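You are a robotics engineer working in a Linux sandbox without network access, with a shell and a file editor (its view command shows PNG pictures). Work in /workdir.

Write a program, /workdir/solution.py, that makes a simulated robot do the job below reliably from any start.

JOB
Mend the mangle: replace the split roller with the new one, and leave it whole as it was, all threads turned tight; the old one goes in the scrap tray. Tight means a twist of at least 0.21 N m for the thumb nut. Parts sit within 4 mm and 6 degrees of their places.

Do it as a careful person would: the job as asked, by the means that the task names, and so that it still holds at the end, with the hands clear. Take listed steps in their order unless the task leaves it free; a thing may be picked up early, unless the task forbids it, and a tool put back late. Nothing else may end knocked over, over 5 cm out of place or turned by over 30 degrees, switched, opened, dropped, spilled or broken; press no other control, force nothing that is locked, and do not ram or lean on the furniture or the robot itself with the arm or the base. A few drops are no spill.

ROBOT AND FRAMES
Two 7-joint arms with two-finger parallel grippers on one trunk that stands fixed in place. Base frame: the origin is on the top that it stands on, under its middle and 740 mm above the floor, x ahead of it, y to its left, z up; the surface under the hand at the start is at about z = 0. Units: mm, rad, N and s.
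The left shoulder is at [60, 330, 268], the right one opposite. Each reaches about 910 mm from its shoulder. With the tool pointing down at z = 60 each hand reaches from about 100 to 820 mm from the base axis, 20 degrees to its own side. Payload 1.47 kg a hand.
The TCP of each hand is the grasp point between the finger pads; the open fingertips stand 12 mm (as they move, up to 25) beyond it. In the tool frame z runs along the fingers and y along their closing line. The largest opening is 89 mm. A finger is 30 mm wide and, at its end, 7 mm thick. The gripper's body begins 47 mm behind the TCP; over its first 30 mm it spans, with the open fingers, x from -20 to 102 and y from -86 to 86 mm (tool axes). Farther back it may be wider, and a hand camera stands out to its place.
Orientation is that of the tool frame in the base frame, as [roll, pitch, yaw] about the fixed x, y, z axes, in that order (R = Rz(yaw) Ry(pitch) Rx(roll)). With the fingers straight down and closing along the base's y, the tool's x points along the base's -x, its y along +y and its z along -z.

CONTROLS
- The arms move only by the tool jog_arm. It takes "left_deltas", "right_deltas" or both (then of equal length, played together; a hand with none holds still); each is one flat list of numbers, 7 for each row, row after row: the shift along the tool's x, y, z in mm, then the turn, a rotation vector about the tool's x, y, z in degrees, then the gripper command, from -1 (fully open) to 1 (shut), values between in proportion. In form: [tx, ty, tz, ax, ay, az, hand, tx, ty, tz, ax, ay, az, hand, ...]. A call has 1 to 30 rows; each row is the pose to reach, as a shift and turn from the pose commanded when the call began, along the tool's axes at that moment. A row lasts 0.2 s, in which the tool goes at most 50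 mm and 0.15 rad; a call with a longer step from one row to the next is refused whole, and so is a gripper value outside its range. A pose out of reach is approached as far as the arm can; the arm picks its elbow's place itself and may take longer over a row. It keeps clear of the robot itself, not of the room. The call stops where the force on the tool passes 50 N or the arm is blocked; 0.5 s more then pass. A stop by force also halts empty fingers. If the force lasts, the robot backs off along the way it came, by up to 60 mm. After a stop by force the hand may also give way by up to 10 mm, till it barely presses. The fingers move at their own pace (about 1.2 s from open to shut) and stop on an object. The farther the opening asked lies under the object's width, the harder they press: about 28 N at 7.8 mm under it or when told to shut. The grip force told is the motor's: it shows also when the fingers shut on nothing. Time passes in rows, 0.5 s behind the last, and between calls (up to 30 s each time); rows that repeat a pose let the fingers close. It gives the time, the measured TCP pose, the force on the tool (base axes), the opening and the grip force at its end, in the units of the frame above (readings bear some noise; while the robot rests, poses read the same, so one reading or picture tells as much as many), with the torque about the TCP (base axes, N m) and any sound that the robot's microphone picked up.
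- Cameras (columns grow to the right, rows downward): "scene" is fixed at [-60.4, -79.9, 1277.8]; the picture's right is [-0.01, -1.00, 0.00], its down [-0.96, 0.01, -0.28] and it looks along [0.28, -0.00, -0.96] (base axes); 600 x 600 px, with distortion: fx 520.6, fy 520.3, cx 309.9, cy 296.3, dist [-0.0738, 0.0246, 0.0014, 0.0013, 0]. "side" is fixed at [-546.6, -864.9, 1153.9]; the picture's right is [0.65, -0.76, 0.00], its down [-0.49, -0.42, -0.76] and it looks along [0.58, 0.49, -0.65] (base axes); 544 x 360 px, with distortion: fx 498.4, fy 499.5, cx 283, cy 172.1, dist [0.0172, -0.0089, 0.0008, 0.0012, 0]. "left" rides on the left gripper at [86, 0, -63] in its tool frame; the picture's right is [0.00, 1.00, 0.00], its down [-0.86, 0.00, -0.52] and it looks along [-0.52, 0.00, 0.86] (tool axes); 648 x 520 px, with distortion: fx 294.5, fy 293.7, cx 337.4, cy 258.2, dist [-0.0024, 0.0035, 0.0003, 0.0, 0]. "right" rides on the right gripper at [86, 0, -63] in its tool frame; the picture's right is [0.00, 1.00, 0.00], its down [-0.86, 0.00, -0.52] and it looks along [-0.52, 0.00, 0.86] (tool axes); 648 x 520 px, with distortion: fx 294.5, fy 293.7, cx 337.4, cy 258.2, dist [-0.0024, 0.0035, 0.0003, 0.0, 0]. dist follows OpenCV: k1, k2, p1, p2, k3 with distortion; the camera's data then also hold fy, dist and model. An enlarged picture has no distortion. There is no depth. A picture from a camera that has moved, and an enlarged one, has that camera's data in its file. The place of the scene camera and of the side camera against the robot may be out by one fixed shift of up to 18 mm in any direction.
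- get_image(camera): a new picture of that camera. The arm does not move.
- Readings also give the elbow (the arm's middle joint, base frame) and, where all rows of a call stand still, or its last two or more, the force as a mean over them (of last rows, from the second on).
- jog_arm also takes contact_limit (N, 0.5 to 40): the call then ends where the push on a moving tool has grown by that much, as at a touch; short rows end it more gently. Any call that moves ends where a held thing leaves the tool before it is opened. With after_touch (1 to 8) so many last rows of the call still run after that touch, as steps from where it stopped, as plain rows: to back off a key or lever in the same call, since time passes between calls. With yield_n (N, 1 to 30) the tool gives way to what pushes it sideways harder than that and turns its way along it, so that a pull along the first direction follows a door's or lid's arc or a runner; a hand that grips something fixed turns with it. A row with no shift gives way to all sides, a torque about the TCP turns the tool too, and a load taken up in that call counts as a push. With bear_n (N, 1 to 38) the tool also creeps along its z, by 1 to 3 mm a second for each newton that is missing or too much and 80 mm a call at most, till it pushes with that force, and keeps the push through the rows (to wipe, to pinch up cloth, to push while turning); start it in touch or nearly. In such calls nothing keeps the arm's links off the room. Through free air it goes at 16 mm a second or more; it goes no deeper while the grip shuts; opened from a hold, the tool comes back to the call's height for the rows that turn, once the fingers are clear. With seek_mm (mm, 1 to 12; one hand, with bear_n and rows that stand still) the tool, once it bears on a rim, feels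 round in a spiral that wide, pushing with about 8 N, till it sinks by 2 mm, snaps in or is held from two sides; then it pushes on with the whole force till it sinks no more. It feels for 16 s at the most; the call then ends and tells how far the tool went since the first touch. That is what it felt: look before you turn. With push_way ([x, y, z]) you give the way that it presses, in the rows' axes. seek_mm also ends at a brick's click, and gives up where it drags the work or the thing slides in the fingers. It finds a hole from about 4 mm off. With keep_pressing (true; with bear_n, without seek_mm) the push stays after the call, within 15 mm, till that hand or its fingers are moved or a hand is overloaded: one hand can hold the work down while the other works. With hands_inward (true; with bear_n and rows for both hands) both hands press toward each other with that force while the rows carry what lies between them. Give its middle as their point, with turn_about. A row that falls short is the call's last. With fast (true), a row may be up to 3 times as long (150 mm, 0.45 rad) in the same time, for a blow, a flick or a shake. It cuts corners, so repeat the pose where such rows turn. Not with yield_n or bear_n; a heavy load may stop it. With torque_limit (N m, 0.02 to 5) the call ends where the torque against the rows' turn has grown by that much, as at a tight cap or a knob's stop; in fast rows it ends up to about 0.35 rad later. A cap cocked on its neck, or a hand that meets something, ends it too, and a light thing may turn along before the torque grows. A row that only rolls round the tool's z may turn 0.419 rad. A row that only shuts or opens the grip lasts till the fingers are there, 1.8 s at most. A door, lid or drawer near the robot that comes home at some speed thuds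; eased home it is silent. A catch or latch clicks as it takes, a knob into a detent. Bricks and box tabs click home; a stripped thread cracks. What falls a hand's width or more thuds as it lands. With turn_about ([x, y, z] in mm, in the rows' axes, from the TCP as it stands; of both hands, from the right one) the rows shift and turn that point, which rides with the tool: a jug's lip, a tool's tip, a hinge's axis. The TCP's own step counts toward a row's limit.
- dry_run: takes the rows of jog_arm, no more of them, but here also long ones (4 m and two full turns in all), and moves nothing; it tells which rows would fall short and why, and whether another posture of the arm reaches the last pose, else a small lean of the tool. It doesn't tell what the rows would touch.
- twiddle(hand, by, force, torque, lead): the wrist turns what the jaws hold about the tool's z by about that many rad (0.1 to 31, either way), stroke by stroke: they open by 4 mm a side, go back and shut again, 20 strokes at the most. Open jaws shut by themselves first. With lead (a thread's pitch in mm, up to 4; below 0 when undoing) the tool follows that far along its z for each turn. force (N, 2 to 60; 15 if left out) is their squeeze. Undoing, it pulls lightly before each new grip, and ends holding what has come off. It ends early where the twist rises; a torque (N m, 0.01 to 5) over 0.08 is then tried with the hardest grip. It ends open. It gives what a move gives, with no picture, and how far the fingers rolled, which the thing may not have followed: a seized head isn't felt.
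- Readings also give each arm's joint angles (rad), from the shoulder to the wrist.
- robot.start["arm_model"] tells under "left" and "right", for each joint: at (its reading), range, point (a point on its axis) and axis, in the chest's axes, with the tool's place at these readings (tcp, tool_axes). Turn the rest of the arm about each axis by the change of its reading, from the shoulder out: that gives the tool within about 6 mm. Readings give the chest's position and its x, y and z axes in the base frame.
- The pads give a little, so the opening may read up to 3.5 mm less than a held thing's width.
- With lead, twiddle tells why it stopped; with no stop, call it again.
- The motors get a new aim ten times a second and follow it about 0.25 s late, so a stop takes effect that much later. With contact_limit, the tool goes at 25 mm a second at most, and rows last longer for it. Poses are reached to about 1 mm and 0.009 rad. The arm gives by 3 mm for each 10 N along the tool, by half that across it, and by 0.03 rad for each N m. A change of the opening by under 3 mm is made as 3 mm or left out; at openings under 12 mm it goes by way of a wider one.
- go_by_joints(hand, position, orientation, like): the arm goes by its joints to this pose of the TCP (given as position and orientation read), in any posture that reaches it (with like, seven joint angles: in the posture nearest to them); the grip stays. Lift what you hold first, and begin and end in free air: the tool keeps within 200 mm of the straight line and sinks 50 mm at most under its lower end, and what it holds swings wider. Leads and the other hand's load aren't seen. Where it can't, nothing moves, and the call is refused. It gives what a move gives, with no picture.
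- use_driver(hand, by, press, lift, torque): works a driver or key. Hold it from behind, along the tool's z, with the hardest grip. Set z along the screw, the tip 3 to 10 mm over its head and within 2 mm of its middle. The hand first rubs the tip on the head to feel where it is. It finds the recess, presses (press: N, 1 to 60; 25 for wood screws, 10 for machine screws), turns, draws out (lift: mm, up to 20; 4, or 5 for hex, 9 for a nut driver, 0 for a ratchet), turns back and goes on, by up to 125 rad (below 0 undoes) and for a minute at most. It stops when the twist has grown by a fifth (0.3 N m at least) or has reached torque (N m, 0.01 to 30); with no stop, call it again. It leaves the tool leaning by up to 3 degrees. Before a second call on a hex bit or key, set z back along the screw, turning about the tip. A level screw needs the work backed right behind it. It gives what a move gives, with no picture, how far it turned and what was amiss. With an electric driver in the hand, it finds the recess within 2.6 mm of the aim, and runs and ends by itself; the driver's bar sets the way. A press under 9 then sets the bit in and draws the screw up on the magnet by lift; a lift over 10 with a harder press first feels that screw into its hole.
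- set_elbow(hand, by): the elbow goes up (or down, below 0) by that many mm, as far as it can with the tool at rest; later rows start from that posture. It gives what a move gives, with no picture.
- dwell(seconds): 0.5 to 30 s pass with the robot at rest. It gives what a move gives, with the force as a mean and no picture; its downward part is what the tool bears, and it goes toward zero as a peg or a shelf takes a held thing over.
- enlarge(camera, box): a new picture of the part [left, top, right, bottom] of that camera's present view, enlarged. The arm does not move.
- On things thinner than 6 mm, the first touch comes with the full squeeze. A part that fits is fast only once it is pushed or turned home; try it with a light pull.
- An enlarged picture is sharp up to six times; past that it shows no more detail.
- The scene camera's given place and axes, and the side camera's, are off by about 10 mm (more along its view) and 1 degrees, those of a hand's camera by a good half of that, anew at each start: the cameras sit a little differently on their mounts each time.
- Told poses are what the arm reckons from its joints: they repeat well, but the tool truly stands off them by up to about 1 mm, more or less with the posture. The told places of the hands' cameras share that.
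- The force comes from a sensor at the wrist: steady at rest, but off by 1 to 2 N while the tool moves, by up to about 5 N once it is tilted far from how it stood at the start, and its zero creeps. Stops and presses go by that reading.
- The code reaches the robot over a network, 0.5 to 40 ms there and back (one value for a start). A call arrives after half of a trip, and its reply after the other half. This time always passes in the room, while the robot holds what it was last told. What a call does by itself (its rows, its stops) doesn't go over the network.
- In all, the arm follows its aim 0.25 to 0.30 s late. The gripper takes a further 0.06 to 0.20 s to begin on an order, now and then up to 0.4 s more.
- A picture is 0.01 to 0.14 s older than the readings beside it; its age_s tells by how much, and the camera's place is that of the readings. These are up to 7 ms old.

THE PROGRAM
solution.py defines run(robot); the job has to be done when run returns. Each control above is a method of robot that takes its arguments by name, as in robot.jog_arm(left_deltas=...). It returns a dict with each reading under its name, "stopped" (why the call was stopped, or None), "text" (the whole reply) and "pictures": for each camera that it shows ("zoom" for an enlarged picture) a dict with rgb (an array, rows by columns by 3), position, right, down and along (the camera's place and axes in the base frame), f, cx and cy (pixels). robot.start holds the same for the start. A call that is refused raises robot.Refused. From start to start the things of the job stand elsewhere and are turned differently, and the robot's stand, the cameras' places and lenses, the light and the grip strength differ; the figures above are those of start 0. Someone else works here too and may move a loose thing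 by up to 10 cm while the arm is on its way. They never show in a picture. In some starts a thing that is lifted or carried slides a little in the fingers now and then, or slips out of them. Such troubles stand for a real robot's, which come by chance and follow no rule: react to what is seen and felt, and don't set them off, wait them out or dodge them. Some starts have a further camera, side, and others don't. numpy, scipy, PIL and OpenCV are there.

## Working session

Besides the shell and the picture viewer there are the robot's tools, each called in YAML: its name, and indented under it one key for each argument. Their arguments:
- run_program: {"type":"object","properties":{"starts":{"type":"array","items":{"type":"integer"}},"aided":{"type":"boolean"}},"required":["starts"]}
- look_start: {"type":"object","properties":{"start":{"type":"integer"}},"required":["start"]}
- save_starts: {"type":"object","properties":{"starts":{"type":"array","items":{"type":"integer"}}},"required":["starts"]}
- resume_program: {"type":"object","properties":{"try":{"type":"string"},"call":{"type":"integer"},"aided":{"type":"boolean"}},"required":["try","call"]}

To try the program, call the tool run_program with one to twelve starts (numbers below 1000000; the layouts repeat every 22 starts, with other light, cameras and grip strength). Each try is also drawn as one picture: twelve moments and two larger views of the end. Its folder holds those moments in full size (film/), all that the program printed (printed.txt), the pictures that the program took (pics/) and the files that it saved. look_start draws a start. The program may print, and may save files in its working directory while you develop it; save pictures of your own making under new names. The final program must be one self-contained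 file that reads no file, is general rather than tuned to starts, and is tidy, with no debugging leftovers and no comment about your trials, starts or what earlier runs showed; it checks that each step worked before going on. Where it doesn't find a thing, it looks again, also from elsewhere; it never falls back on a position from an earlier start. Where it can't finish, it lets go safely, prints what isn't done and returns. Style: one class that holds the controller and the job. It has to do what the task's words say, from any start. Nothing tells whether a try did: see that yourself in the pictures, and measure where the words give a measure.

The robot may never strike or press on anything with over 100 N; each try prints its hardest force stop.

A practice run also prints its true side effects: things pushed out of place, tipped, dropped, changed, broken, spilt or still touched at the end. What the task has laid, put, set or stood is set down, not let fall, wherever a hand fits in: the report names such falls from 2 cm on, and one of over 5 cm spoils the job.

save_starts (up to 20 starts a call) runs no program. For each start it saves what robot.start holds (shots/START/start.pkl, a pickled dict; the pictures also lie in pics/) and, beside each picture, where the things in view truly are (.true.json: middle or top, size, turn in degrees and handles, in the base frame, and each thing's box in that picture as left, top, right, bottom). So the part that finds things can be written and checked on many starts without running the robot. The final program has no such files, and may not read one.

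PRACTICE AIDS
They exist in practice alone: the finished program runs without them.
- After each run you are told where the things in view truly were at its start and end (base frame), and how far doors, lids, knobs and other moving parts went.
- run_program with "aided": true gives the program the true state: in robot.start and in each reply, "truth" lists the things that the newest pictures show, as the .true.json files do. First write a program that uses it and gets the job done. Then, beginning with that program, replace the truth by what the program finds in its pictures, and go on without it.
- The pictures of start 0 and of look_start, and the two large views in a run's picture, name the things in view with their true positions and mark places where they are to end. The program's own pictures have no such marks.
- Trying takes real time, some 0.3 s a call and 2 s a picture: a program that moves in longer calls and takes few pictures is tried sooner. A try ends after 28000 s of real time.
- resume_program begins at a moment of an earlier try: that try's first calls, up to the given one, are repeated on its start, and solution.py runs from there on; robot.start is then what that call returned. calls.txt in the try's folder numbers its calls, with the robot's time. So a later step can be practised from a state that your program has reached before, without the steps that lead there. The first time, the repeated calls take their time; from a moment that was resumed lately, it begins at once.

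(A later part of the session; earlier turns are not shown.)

```bash
cd /workdir && cat src/40_arms.py src/30_vision.py
```

```text
# ----------------------------------------------------------------------------------------------- arms

# Capsules round the right arm with its joints at zero, from the shoulder; the left arm is its mirror image.
LINK_CAPSULES = ((0, (0, 0, -215), (0, 0, 0), 54), (1, (0, 0, 0), (0, 80, 0), 54), (1, (0, 85, 0), (0, 85, 125), 48),
                 (1, (0, 40, 125), (0, 0, 125), 48), (1, (0, 0, 175), (0, 0, 225), 48), (2, (52, 10, 293), (52, -80, 293), 52),
                 (3, (26, -90, 330), (-25, -90, 400), 46), (3, (-25, -45, 400), (-25, 0, 400), 48),
                 (3, (-25, 0, 450), (-25, 0, 500), 47), (4, (-25, -55, 555), (-25, -65, 635), 42),
                 (5, (-25, 15, 635), (-101, 0, 625), 45), (5, (-101, 0, 670), (-101, 0, 720), 44))
SWIVELS = (0.0, 0.7, -0.7, 1.3, -1.3)
MAST_CAPSULES = (((0, 0, 30), (0, 0, 60), 52), ((-70, 0, 110), (60, 0, 110), 34), ((-10, 0, 135), (-165, 0, 650), 29),
                 ((-140, 0, 720), (-100, 0, 830), 90))


def balls_along(start, end, radius):
    count = math.ceil(math.dist(start, end) / (1.1 * radius)) + 1
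    return [(*centre, radius) for centre in np.linspace(start, end, count)]


def hand_balls(opening):
    """Rows of x, y, z, radius that cover the gripper and its camera, in the tool's frame."""
    half, tip = opening / 2, fingertip(opening)
    balls = [(0, 0, -128, 40), (0, 0, -67, 20), (86, 0, -64, 17), (74, 0, -92, 14), (58, 0, -120, 14)]
    for side in (1, -1):
        balls += [(0, side * 18, -100, 36), (0, side * 30, -67, 20), (0, side * (half + 22), tip - 70, 20)]
        balls += [(x, side * (half + 7), tip - 38, 8) for x in (-8, 8)]
        balls += [(x, side * (half + 3.5), tip - back, 3.5) for x in (-11.5, 0, 11.5) for back in (3.5, 18)]
    return np.array(balls)


def link_poses(arm, angles):
    """For rows of joint angles: how each of the seven links has moved from where it is with all joints at zero."""
    angles = np.asarray(angles, float)[..., None, None]
    links = np.eye(4) + np.sin(angles) * arm.twists + (1 - np.cos(angles)) * (arm.twists @ arm.twists)
    for joint in range(1, 7):
        links[..., joint, :, :] = links[..., joint - 1, :, :] @ links[..., joint, :, :]
    return links


def twists_of(points, axes):
    twists = np.zeros((7, 4, 4))
    for twist, point, axis in zip(twists, points, axes):
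        twist[:3, :3] = cross_matrix(axis)
        twist[:3, 3] = np.cross(point, axis)
    return twists


def arm_of(model, chest):
    """The robot's own arm model, turned back to where all joints stand at zero."""
    points, axes = moved(chest, model["point"]), np.array(model["axis"], float) @ chest[:3, :3].T
    axes /= np.linalg.norm(axes, axis=1)[:, None]
    tool = shift(*model["tcp"])
    tool[:3, :3] = Rotation.from_matrix(np.array(model["tool_axes"]).T).as_matrix()
    links = link_poses(Record(twists=twists_of(points, axes)), -np.array(model["at"]))
    points = np.array([moved(link, point) for link, point in zip(links, points)])
    axes = np.einsum("nij,nj->ni", links[:, :3, :3], axes)
    mirror = round(axes[0, 2])
    balls = np.array([(link, *ball) for link, *capsule in LINK_CAPSULES for ball in balls_along(*capsule)])
    balls[:, 1:4] = balls[:, 1:4] * (1, mirror, 1) + points[1]
    limits = np.array(model["range"], float).T + [[0.06], [-0.06]]
    limits[0, 3] = 0.62  # short of the stretched elbow
    return Record(points=points, axes=axes, twists=twists_of(points, axes), tool=links[6] @ chest @ tool, limits=limits,
                  shoulder=points[1], mirror=mirror, balls=balls)


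def arm_balls(arm, angles, carried):
    """The balls of an arm at rows of joint angles, with the carried ones that are given in the tool's frame."""
    balls = np.r_[arm.balls, np.c_[np.full(len(carried), 6), moved(arm.tool, carried[:, :3]), carried[:, 3]]]
    links, owners = link_poses(arm, angles), balls[:, 0].astype(int)
    centres = [balls[owners == link, 1:4] @ np.swapaxes(links[..., link, :3, :3], -1, -2) + links[..., link, None, :3, 3]
               for link in range(7)]
    return Record(centres=np.concatenate(centres, axis=-2), radii=balls[:, 4], links=owners)


def room_to_boxes(centres, radii, boxes, pose):
    """Distance from balls to the nearest of some boxes; it is exact only where it is small."""
    def distance(points, low, high):
        return np.linalg.norm(np.maximum(np.maximum(low - points, points - high), 0), axis=-1)

    local = moved(inverse(pose), centres)
    room = distance(local, boxes[:, 0].min(0), boxes[:, 1].max(0))
    near = room - radii < 40
    room[near] = distance(local[near][:, None], boxes[:, 0], boxes[:, 1]).min(1)
    return room - radii


def room_to_balls(centres, radii, others, other_radii):
    """Least distance between two sets of balls, for each row of them."""
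    squares = (centres ** 2).sum(-1)[..., None] + (others ** 2).sum(-1)[..., None, :] - 2 * centres @ np.swapaxes(others, -1, -2)
    return (np.sqrt(np.maximum(squares, 0)) - radii[:, None] - other_radii).min((-1, -2))


def step_towards(arm, angles, goals):
    """One step of least joint motion, as the robot takes it, and whether the goals were all but reached before it."""
    links = link_poses(arm, angles)
    tools = links[:, 6] @ arm.tool
    axes = np.einsum("njab,jb->nja", links[:, :, :3, :3], arm.axes)
    points = np.einsum("njab,jb->nja", links[:, :, :3, :3], arm.points) + links[:, :, :3, 3]
    slopes = np.concatenate([np.cross(axes, tools[:, None, :3, 3] - points) / 300, axes], axis=2)
    turns = Rotation.from_matrix(goals[:, :3, :3] @ np.swapaxes(tools[:, :3, :3], 1, 2)).as_rotvec()
    miss = np.c_[(goals[:, :3, 3] - tools[:, :3, 3]) / 300, turns]
    step = (slopes @ np.linalg.solve(np.swapaxes(slopes, 1, 2) @ slopes + 1e-4 * np.eye(6), miss[..., None]))[..., 0]
    step *= 0.4 / np.maximum(np.abs(step).max(1, keepdims=True), 0.4)
    return angles + step, np.abs(miss).max(1) < 0.01


def within_limits(arm, angles):
    return ((angles > arm.limits[0]) & (angles < arm.limits[1])).all(-1)


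def follow(arm, starts, paths):
    """The joint angles along paths of tool poses, and which of the poses are reached."""
    longest = max(map(len, paths))
    paths = np.array([[*path, *[path[-1]] * (longest - len(path))] for path in paths])
    angles, trace = np.broadcast_to(starts, (len(paths), 7)), []
    for goals in np.swapaxes(paths, 0, 1):
        for _ in range(3):
            angles, reached = step_towards(arm, angles, goals)
        trace.append((angles, reached & within_limits(arm, angles)))
    return [np.stack(column, axis=1) for column in zip(*trace)]


def postures(arm, goals, swivel):
    """Elbow-up joint angles for tool poses, with the elbow swung sideways by about the swivel, and which are reached."""
    goals = np.array(goals)
    angles = np.tile([0.0, 0.0, 0.0, 1.6, 0.0, 1.54, 0.0], (len(goals), 1))
    angles[:, 0] = arm.mirror * np.arctan2(goals[:, 1, 3] - arm.shoulder[1], goals[:, 0, 3] - arm.shoulder[0]) + swivel
    angles[:, 2] = -swivel
    rolls = np.swapaxes(link_poses(arm, angles)[:, 6] @ arm.tool, 1, 2) @ goals
    angles[:, 6] = np.arctan2(rolls[:, 1, 0], rolls[:, 0, 0]) * (arm.axes[6] @ arm.tool[:3, 2])
    for _ in range(12):
        angles, reached = step_towards(arm, angles, goals)
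    angles[:, 6] = wrapped(angles[:, 6])
    return angles, reached & within_limits(arm, angles)


def awkwardness(arm, angles):
    """About how many seconds of detour it is worth to avoid a posture."""
    spare = np.minimum(angles - arm.limits[0], arm.limits[1] - angles).min(-1)
    return 2.5 * np.maximum(np.abs(angles[..., 2]) - 0.5, 0) ** 2 + 8 * np.maximum(0.3 - spare, 0)


def routes(arm, start, goal):
    """Ways of the tool from start to goal: up, round the arm's base and down, with the hand turning either way."""
    offsets = np.array([start[:2, 3], goal[:2, 3]]) - arm.shoulder[:2]
    radii, bearings = np.hypot(*offsets.T), np.arctan2(offsets[:, 1], offsets[:, 0])
    change = Rotation.from_matrix(goal[:3, :3] @ start[:3, :3].T)
    yaw = wrapped(2 * math.atan2(*change.as_quat()[2:]))
    lean = (Rotation.from_rotvec(-yaw * UP) * change).as_rotvec()
    length = math.hypot(radii[1] - radii[0], radii.max() * (bearings[1] - bearings[0]))
    lowest = max(start[2, 3], goal[2, 3])
    found = []
    levels = {max(lowest, level) for level in (0, 170, 335, 400)}
    spans = ((0, 1), (0.3, 0.7), (0, 0.3), (0.7, 1), (0, 0.6), (0.4, 1))
    for height, (up, down), swing in itertools.product(levels, spans, (yaw, yaw - math.copysign(2 * math.pi, yaw))):
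        knots = np.array([(0, start[2, 3]), (up, height), (down, height), (1, goal[2, 3])])
        stops = [knots[-1:]]
        for a, b in zip(knots[-2::-1], knots[:0:-1]):
            share, rise = b - a
            rows = max(math.hypot(share * length, rise) / 44, share * (abs(swing) + np.linalg.norm(lean)) / 0.14)
            stops.insert(0, np.linspace(a, b, math.ceil(rows), endpoint=False))
        shares, heights = np.concatenate([knots[:1], np.concatenate(stops)[1:-1], knots[-1:]])[1:].T
        path = np.tile(np.eye(4), (len(shares), 1, 1))
        spins = Rotation.from_rotvec(np.outer(shares, swing * UP)) * Rotation.from_rotvec(np.outer(shares, lean))
        radius, bearing = np.interp(shares, (0, 1), radii), np.interp(shares, (0, 1), bearings)
        path[:, :3, :3] = spins.as_matrix() @ start[:3, :3]
        path[:, :3, 3] = np.c_[arm.shoulder[0] + radius * np.cos(bearing), arm.shoulder[1] + radius * np.sin(bearing), heights]
        found.append(list(path))
    return found


# --------------------------------------------------------------------------------------------- vision

def camera_of(picture):
    """The told pose of a picture's camera."""
    pose = shift(*picture["position"])
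    pose[:3, :3] = Rotation.from_matrix(np.array([picture[axis] for axis in ("right", "down", "along")]).T).as_matrix()
    return pose


def view_of(picture):
    """A picture without distortion."""
    rgb = np.ascontiguousarray(picture["rgb"][:, :, :3], np.uint8)
    lens = np.array([[picture["f"], 0, picture["cx"]], [0, picture.get("fy", picture["f"]), picture["cy"]], [0, 0, 1.0]])
    if np.any(picture.get("dist", 0)):
        maps = cv2.initUndistortRectifyMap(lens, np.array(picture["dist"], float), None, lens, rgb.shape[1::-1], cv2.CV_32F)
        rgb = cv2.remap(rgb, *maps, cv2.INTER_CUBIC, borderMode=cv2.BORDER_REPLICATE)
    tone = np.sqrt(cv2.GaussianBlur(rgb.astype(np.float32), (0, 0), 0.7) + 12) * 22
    return Record(rgb=rgb, tone=tone, lens=lens, size=np.array(rgb.shape[1::-1]))


def project(view, points):
    """Pixels and depths of points."""
    local = moved(inverse(view.pose), points)
    depth = local[..., 2]
    return local[..., :2] / np.maximum(depth, 1)[..., None] * view.lens[[0, 1], [0, 1]] + view.lens[:2, 2], depth


def in_picture(view, points, border=2):
    pixels, depth = project(view, points)
    return (depth > 20) & (pixels >= border).all(-1) & (pixels <= view.size - 1 - border).all(-1)


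def hidden(eye, points, things):
    """Which points are hidden from the eye by things, given as (shape, pose)."""
    covered = np.zeros(len(points), bool)
    for form, pose in things:
        back = inverse(pose)
        start, rays = moved(back, eye), (points - eye) @ back[:3, :3].T
        lengths = np.linalg.norm(rays, axis=1)
        for body in form.solids:
            offset = body.middle - start
            near = np.flatnonzero(~covered & (offset @ offset - (rays @ offset / lengths) ** 2 < body.radius ** 2))
            if len(near):
                speed = rays[near] @ body.planes[:, :3].T
                speed[np.abs(speed) < 1e-9] = 1e-9
                cross = -(body.planes[:, :3] @ start + body.planes[:, 3]) / speed
                enter = np.where(speed < 0, cross, 0).max(1)
                leave = np.minimum(np.where(speed > 0, cross, 1).min(1), 1)
                covered[near[(leave - enter) * lengths[near] > 0.6]] = True
    return covered


def behind_robot(view, points):
    rays, centres = points - view.pose[:3, 3], view.balls.centres - view.pose[:3, 3]
    lengths = np.linalg.norm(rays, axis=1, keepdims=True)
    along = np.clip(rays @ centres.T / lengths, 0, lengths)
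    return ((centres ** 2).sum(1) - 2 * along * (rays @ centres.T) / lengths + along ** 2 < view.balls.radii ** 2).any(1)


def visible_edges(view, form, pose, others=()):
    """The edge points of a shape that a view shows, and the direction across the edge in the picture."""
    eye = moved(inverse(pose), view.pose[:3, 3])
    sight = eye - form.points
    facing = np.einsum("nij,nj->ni", form.normals, sight / np.linalg.norm(sight, axis=1)[:, None])
    outline = (facing[:, 0] > 0) != (facing[:, 1] > 0)
    index = np.flatnonzero(outline | form.sharp & (facing.min(1) > 0.1))
    points = moved(pose, form.points[index])
    keep = in_picture(view, points, 4)
    index, points = index[keep], points[keep]
    keep = ~hidden(view.pose[:3, 3], points, [(form, pose), *others, *view.covers]) & ~behind_robot(view, points)
    index, points = index[keep], points[keep]
    pixels = project(view, points)[0]
    along = project(view, points + 0.1 * form.tangents[index] @ pose[:3, :3].T)[0] - pixels
    along /= np.linalg.norm(along, axis=1)[:, None] + 1e-12
    return Record(index=index, points=points, pixels=pixels, along=along, across=along[:, ::-1] * [1, -1],
                  outline=outline[index])


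def edge_profiles(view, edges, reach):
    """Strength of the change of colour across each edge point, at offsets from -reach to reach pixels."""
    steps = np.arange(-reach - 1, reach + 2)
    line = edges.pixels[:, None] + edges.across[:, None] * steps[None, :, None]
    colours = sum(cv2.remap(view.tone, (line + edges.along[:, None] * side).astype(np.float32), None, cv2.INTER_LINEAR,
                            borderMode=cv2.BORDER_REPLICATE) for side in (-2, -1, 0, 1, 2)) / 5
    return np.linalg.norm(colours[:, 2:] - colours[:, :-2], axis=2) / 2


def edge_peaks(profiles):
    """Offsets and strengths of the three strongest edges in each profile."""
    left, middle, right = profiles[:, :-2], profiles[:, 1:-1], profiles[:, 2:]
    peaks = np.where((middle > left) & (middle >= right), middle, 0)
    offsets = np.arange(peaks.shape[1]) - peaks.shape[1] // 2 + 0.5 * (left - right) / np.minimum(left + right - 2 * middle, -1e-6)
    best = np.argsort(-peaks, axis=1)[:, :3]
    return np.take_along_axis(offsets, best, 1), np.take_along_axis(peaks, best, 1)


def edge_slopes(view, edges, pivot):
    """How many pixels each edge point moves across its edge for a small shift and turn in the pivot's axes."""
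    local = moved(inverse(view.pose), edges.points)
    focal = view.lens[[0, 1], [0, 1]] * edges.across / local[:, 2:]
    slope = np.c_[focal, -(focal * local[:, :2]).sum(1) / local[:, 2]] @ view.pose[:3, :3].T @ pivot[:3, :3]
    return np.c_[slope, np.cross(moved(inverse(pivot), edges.points), slope)]


def sweep_edges(views, form, pose, pivot, spread, others):
    """The shift and turn within about the spread that lays most edge points on edges of the pictures."""
    tables = []
    for view in views:
        edges = visible_edges(view, form, pose, others)
        if len(edges.index) >= 8:
            slopes = edge_slopes(view, edges, pivot) * spread
            reach = int(np.clip(2 * np.median(np.linalg.norm(slopes, axis=1)) + 3, 4, 70))
            strength = edge_profiles(view, edges, reach)
            strength = strength / (strength + 0.5 * strength.max(1, keepdims=True) + 6) * (0.5 + edges.outline[:, None])
            every = 1 + len(slopes) // 300
            tables.append((slopes[::every], strength[::every].astype(np.float32), reach))
    random = np.random.default_rng(0)
    best = np.zeros((1, 6))
    for scale, count in ((0.8, 3000), (0.35, 1500), (0.15, 1000), (0.06, 600)) if tables else ():
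        tries = np.r_[best, best[random.integers(len(best), size=count)] + random.normal(size=(count, 6)) * scale]
        score = -0.004 * (tries ** 2).sum(1)
        for slopes, strength, reach in tables:
            soft = cv2.GaussianBlur(strength, (0, 1), max(0.5, 0.16 * scale * reach))
            soft -= soft.mean(1, keepdims=True)
            soft[:, [0, -1]] = 0
            columns = np.clip(np.rint(tries @ slopes.T).astype(int) + reach, 0, 2 * reach)
            score += soft[np.arange(len(slopes)), columns].mean(1) / len(tables)
        best = tries[np.argsort(-score)[:max(1, count // 100)]]
    return best[0] * spread


def fit_pose(views, form, pose, spread, pivot=None, others=(), sweep=True):
    """Lay a shape on the edges in the views. The spread tells how far the pose may be off, as a shift along and a
    turn about the axes of the pivot. Gives the pose, the share of the outline that lies on edges, how many points
    of the outline are in sight, and the information matrix of the fit."""
    pivot = shift(*pose[:3, 3]) if pivot is None else pivot
    spread = np.asarray(spread, float) + 1e-6
    inner = inverse(pivot) @ pose
    six = sweep_edges(views, form, pose, pivot, spread, others) if sweep else np.zeros(6)
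    fit = Record(pose=pose, share=0.0, count=0, information=np.eye(6) * 1e-9, places=np.zeros((0, 3)), hits=np.zeros(0))
    for width in (3.0, 2.0, 1.2, 0.8, 0.8):
        pose = pivot @ pose_of(six) @ inner
        rows = []
        for number, view in enumerate(views):
            edges = visible_edges(view, form, pose, others)
            if len(edges.index):
                rows.append((edge_slopes(view, edges, pivot @ shift(*six[:3])), edges.outline,
                             np.c_[edges.pixels, np.full(len(edges.index), 100 * number)],
                             *edge_peaks(edge_profiles(view, edges, int(2.5 * width) + 2))))
        if not rows:
            return fit
        slopes, outline, places, offsets, strengths = (np.concatenate(column) for column in zip(*rows))
        trust = np.clip((strengths - 2) / 8, 0, 1) * np.sqrt(strengths / (strengths.max(1, keepdims=True) + 1e-6))
        step = np.zeros(6)
        for _ in range(4):
            weights = trust * np.exp(-0.5 * ((offsets - (slopes @ step)[:, None]) / width) ** 2)
            pick = weights.argmax(1)[:, None]
            miss = np.take_along_axis(offsets, pick, 1)[:, 0]
            weight = np.take_along_axis(weights, pick, 1)[:, 0] * np.where(outline, 1.0, 0.4)
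            information = slopes.T @ (slopes * weight[:, None]) * 0.5
            step = np.linalg.solve(information + np.diag(spread ** -2.0), slopes.T @ (weight * miss) * 0.5 - six / spread ** 2)
        six = six_of(shift(*(six + step)[:3]) @ turn(*step[3:]) @ turn(*six[3:]))
        hits = ((np.abs(offsets - (slopes @ step)[:, None]) < 1.0) & (strengths > 4)).any(1)
        fit = Record(pose=pivot @ pose_of(six) @ inner, share=hits[outline].sum() / max(1, outline.sum()),
                     count=int(outline.sum()), information=information, places=places, hits=hits)
    return fit


def outdoes(fit, rival):
    """Whether a fit is better than a rival, judged only by the edge points in which the two differ."""
    apart = np.linalg.norm(fit.places[:, None] - rival.places, axis=2) > 2.5
    own, other = fit.hits[apart.all(1)], rival.hits[apart.all(0)]
    return own.sum() / (len(own) + 4) > other.sum() / (len(other) + 4) + 0.05
```

```bash
cd /workdir && cat dev/t19.py dev/t5.py dev/t12.py dev/ed.py && ls runs 2>/dev/null | head; ls
```

```text
import sys,warnings,glob,time; warnings.simplefilter('ignore'); sys.path.insert(0,'/workdir/dev')
from t5 import *
def case(run,c0,name,most=4,v=False,show=None):
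    r=load(run); keys=[k[0] for k in sorted(r.files) if k[0]>c0][:most]; m=mender_at(r,keys[0]-1); part=next(t for t in m.things if t.name.startswith(name)); views=[]
    for c in keys:
        views.append(view_at(r,m,c)); t=time.time(); ok=m.find(part,views,260 if len(views)<4 else None)
        if ok or c==keys[-1]:
            tr=[(x.get('centre'),x.get('yaw')) for cc in keys for x in r.replies[cc-r.first].get('truth',[]) if x['name']==part.name.replace('first ','').replace('second ','')]
            mid=moved(part.pose,part.kind.middle); tr=min(tr,key=lambda x:np.linalg.norm(x[0]-mid)) if tr else None
            print(run[-3:],c0,name,len(views),'views',ok,brief(part.pose),'mid',mid.round(),'rest',is_at_rest(part.kind,part.pose),'vague',bool(part.glimpses),'truth',tr,'%.1fs'%(time.time()-t)); break
    return m,part,views
CASES=[('022_start124',161,'split'),('022_start125',164,'second bear'),('022_start127',135,'first bear'),('022_start128',140,'first bear'),('022_start129',310,'top bar'),
       ('022_start130',50,'first thumb'),('022_start133',120,'leaf'),('022_start135',163,'split'),('022_start126',117,'leaf'),('022_start126',51,'first thumb'),('022_start127',51,'first thumb'),
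       ('020_start123',50,'first thumb'),('020_start121',169,'second bear'),('020_start121',200,'second bear'),('020_start121',274,'second bear'),('020_start116',307,'top bar'),('020_start113',108,'leaf'),('020_start121',74,'second thumb')]
if __name__=='__main__':
    for c in CASES: case(*c,most=10)
import sys,time; sys.path.insert(0,'/workdir/dev')
import rec, pickle, plain as P
from rec import *
def mender_at(r,n):
    st={**r.replies[0],'pictures':{h:loadpic(f'{r.dir}/pics/000_{h}.png') for h in HANDS}}
    m=P.Mender(Record(start=st)); d=pickle.loads(r.states[n])
    m.bare=np.unpackbits(d.pop('bare'))[:m.bare.size].reshape(m.bare.shape)>0
    for t,s in zip(m.things,d.pop('things')): t.__dict__.update(s)
    m.__dict__.update(d); m.reply=reading(r,n); return m
def view_at(r,m,c):
    h=r.replies[c-r.first]['kw']['camera']; m.reply=reading(r,c); return m.view(h,{'pictures':{h:loadpic(r.files[c,h])}})
def brief(pose): return "(%.1f %.1f %.1f | %.1f %.1f %.1f)"%(*pose[:3,3],*Rotation.from_matrix(pose[:3,:3]).as_euler("xyz",degrees=True))
def verbose():
    f=P.fit_pose
    def g(*a,**k):
        fit=f(*a,**k); print('     fit',brief(fit.pose),'%.2f'%fit.share,fit.count); return fit
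    P.fit_pose=g
if __name__=='__main__':
    import warnings; warnings.simplefilter('ignore')
    r=load('014'); verbose()
    for c in (169,177,179,181,184):
        m=mender_at(r,176); v=view_at(r,m,c); t=time.time(); b=m.things[9]
        print(c,m.find(b,[v],150),brief(b.pose),'%.1f s'%(time.time()-t))
import sys,warnings,re; warnings.simplefilter('ignore'); sys.path.insert(0,'/workdir/dev')
from t5 import *
cv2.setNumThreads(1)
LAST=[]
f0=P.fit_pose
def g(*a,**k):
    fit=f0(*a,**k); LAST.append(fit); return fit
P.fit_pose=g
def tops(pose):
    near=[f.share*min(1,f.count/60) for f in LAST if pose is not None and np.linalg.norm(f.pose[:2,3]-pose[:2,3])<20]; far=[f.share*min(1,f.count/60) for f in LAST if pose is None or np.linalg.norm(f.pose[:2,3]-pose[:2,3])>=20]
    LAST.clear(); return '%.2f/%.2f'%(max(near+[0]),max(far+[0]))
for name in sys.argv[1:]:
    r=load(name); n=next(f['n'] for f in r.fits if f['name']=='LEAFLET')
    m=mender_at(r,n); T={t['name']:t for t in r.replies[0]['truth']}
    views=[]
    for h in HANDS:
        m.reply=r.replies[0]; views.append(m.view(h,{'pictures':{h:loadpic(r.files[0,h])}}))
    views+=[view_at(r,m,c) for c,h in sorted(r.files) if 0<c<=n]
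    for t in (m.tray,m.leaflet,m.rest,m.new): t.pose=None
    out=name[-3:]; t0=time.time()
    ok=m.find(m.leaflet,views); out+=f' leaflet {ok and m.leaflet.pose[:2,3].round()} {tops(m.leaflet.pose)}'
    ok=m.find(m.tray,views); out+=f" tray {ok and (m.tray.pose[:2,3]-T['scrap']['top'][:2]).round(1)} {tops(m.tray.pose)}"
    ok=m.find(m.new,views); out+=f" new {ok and (m.new.pose[:3,3]-T['new roller']['centre']).round(1)} {tops(m.new.pose)}"
    if ok:
        m.rest.pose=upright(*m.new.pose[:2,3],0,heading(m.new.pose)); ok=m.find(m.rest,views,200); out+=f' rest {ok and m.rest.pose[:2,3].round()} {tops(m.rest.pose)}'
    out+=' %.0fs'%(time.time()-t0)
    for c in sorted({f['n'] for f in r.fits if f['name']=='TRAY' and f['n']>140})[:1]:
        p=m.tray.pose; m=mender_at(r,c); m.tray.pose=p if p is not None else m.tray.pose; v=view_at(r,m,c); ok=m.find(m.tray,[v],150); out+=f" close {ok and (m.tray.pose[:2,3]-T['scrap']['top'][:2]).round(1)} {tops(m.tray.pose)}"
    print(out,flush=True)
def sub(path,a,b,n=1):
    path={'M':'src/60_mender.py','V':'src/30_vision.py','T':'src/20_things.py','G':'src/50_grips.py','A':'src/40_arms.py','S':'src/35_search.py','H':'src/00_head.py'}.get(path,path)
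    s=open(path).read(); assert s.count(a)>=1,(path,a); assert n==0 or s.count(a)==n,(path,a,s.count(a)); open(path,'w').write(s.replace(a,b))
def method(name,text,path='src/60_mender.py'):
    import re
    s=open(path).read(); m=re.search(r'    def %s\(.*?(?=\n\n    (def |# ---|@)|\n\n\ndef )'%name,s,re.S); assert m,name
    open(path,'w').write(s[:m.start()]+text.strip('\n')+s[m.end():])
003_start16
004_start16
005_start16
006_start16
007_start16
008_start16
009_start0
009_start1
009_start2
009_start7
dev
pics
runs
shots
solution.py
src
start0
summ.py
```

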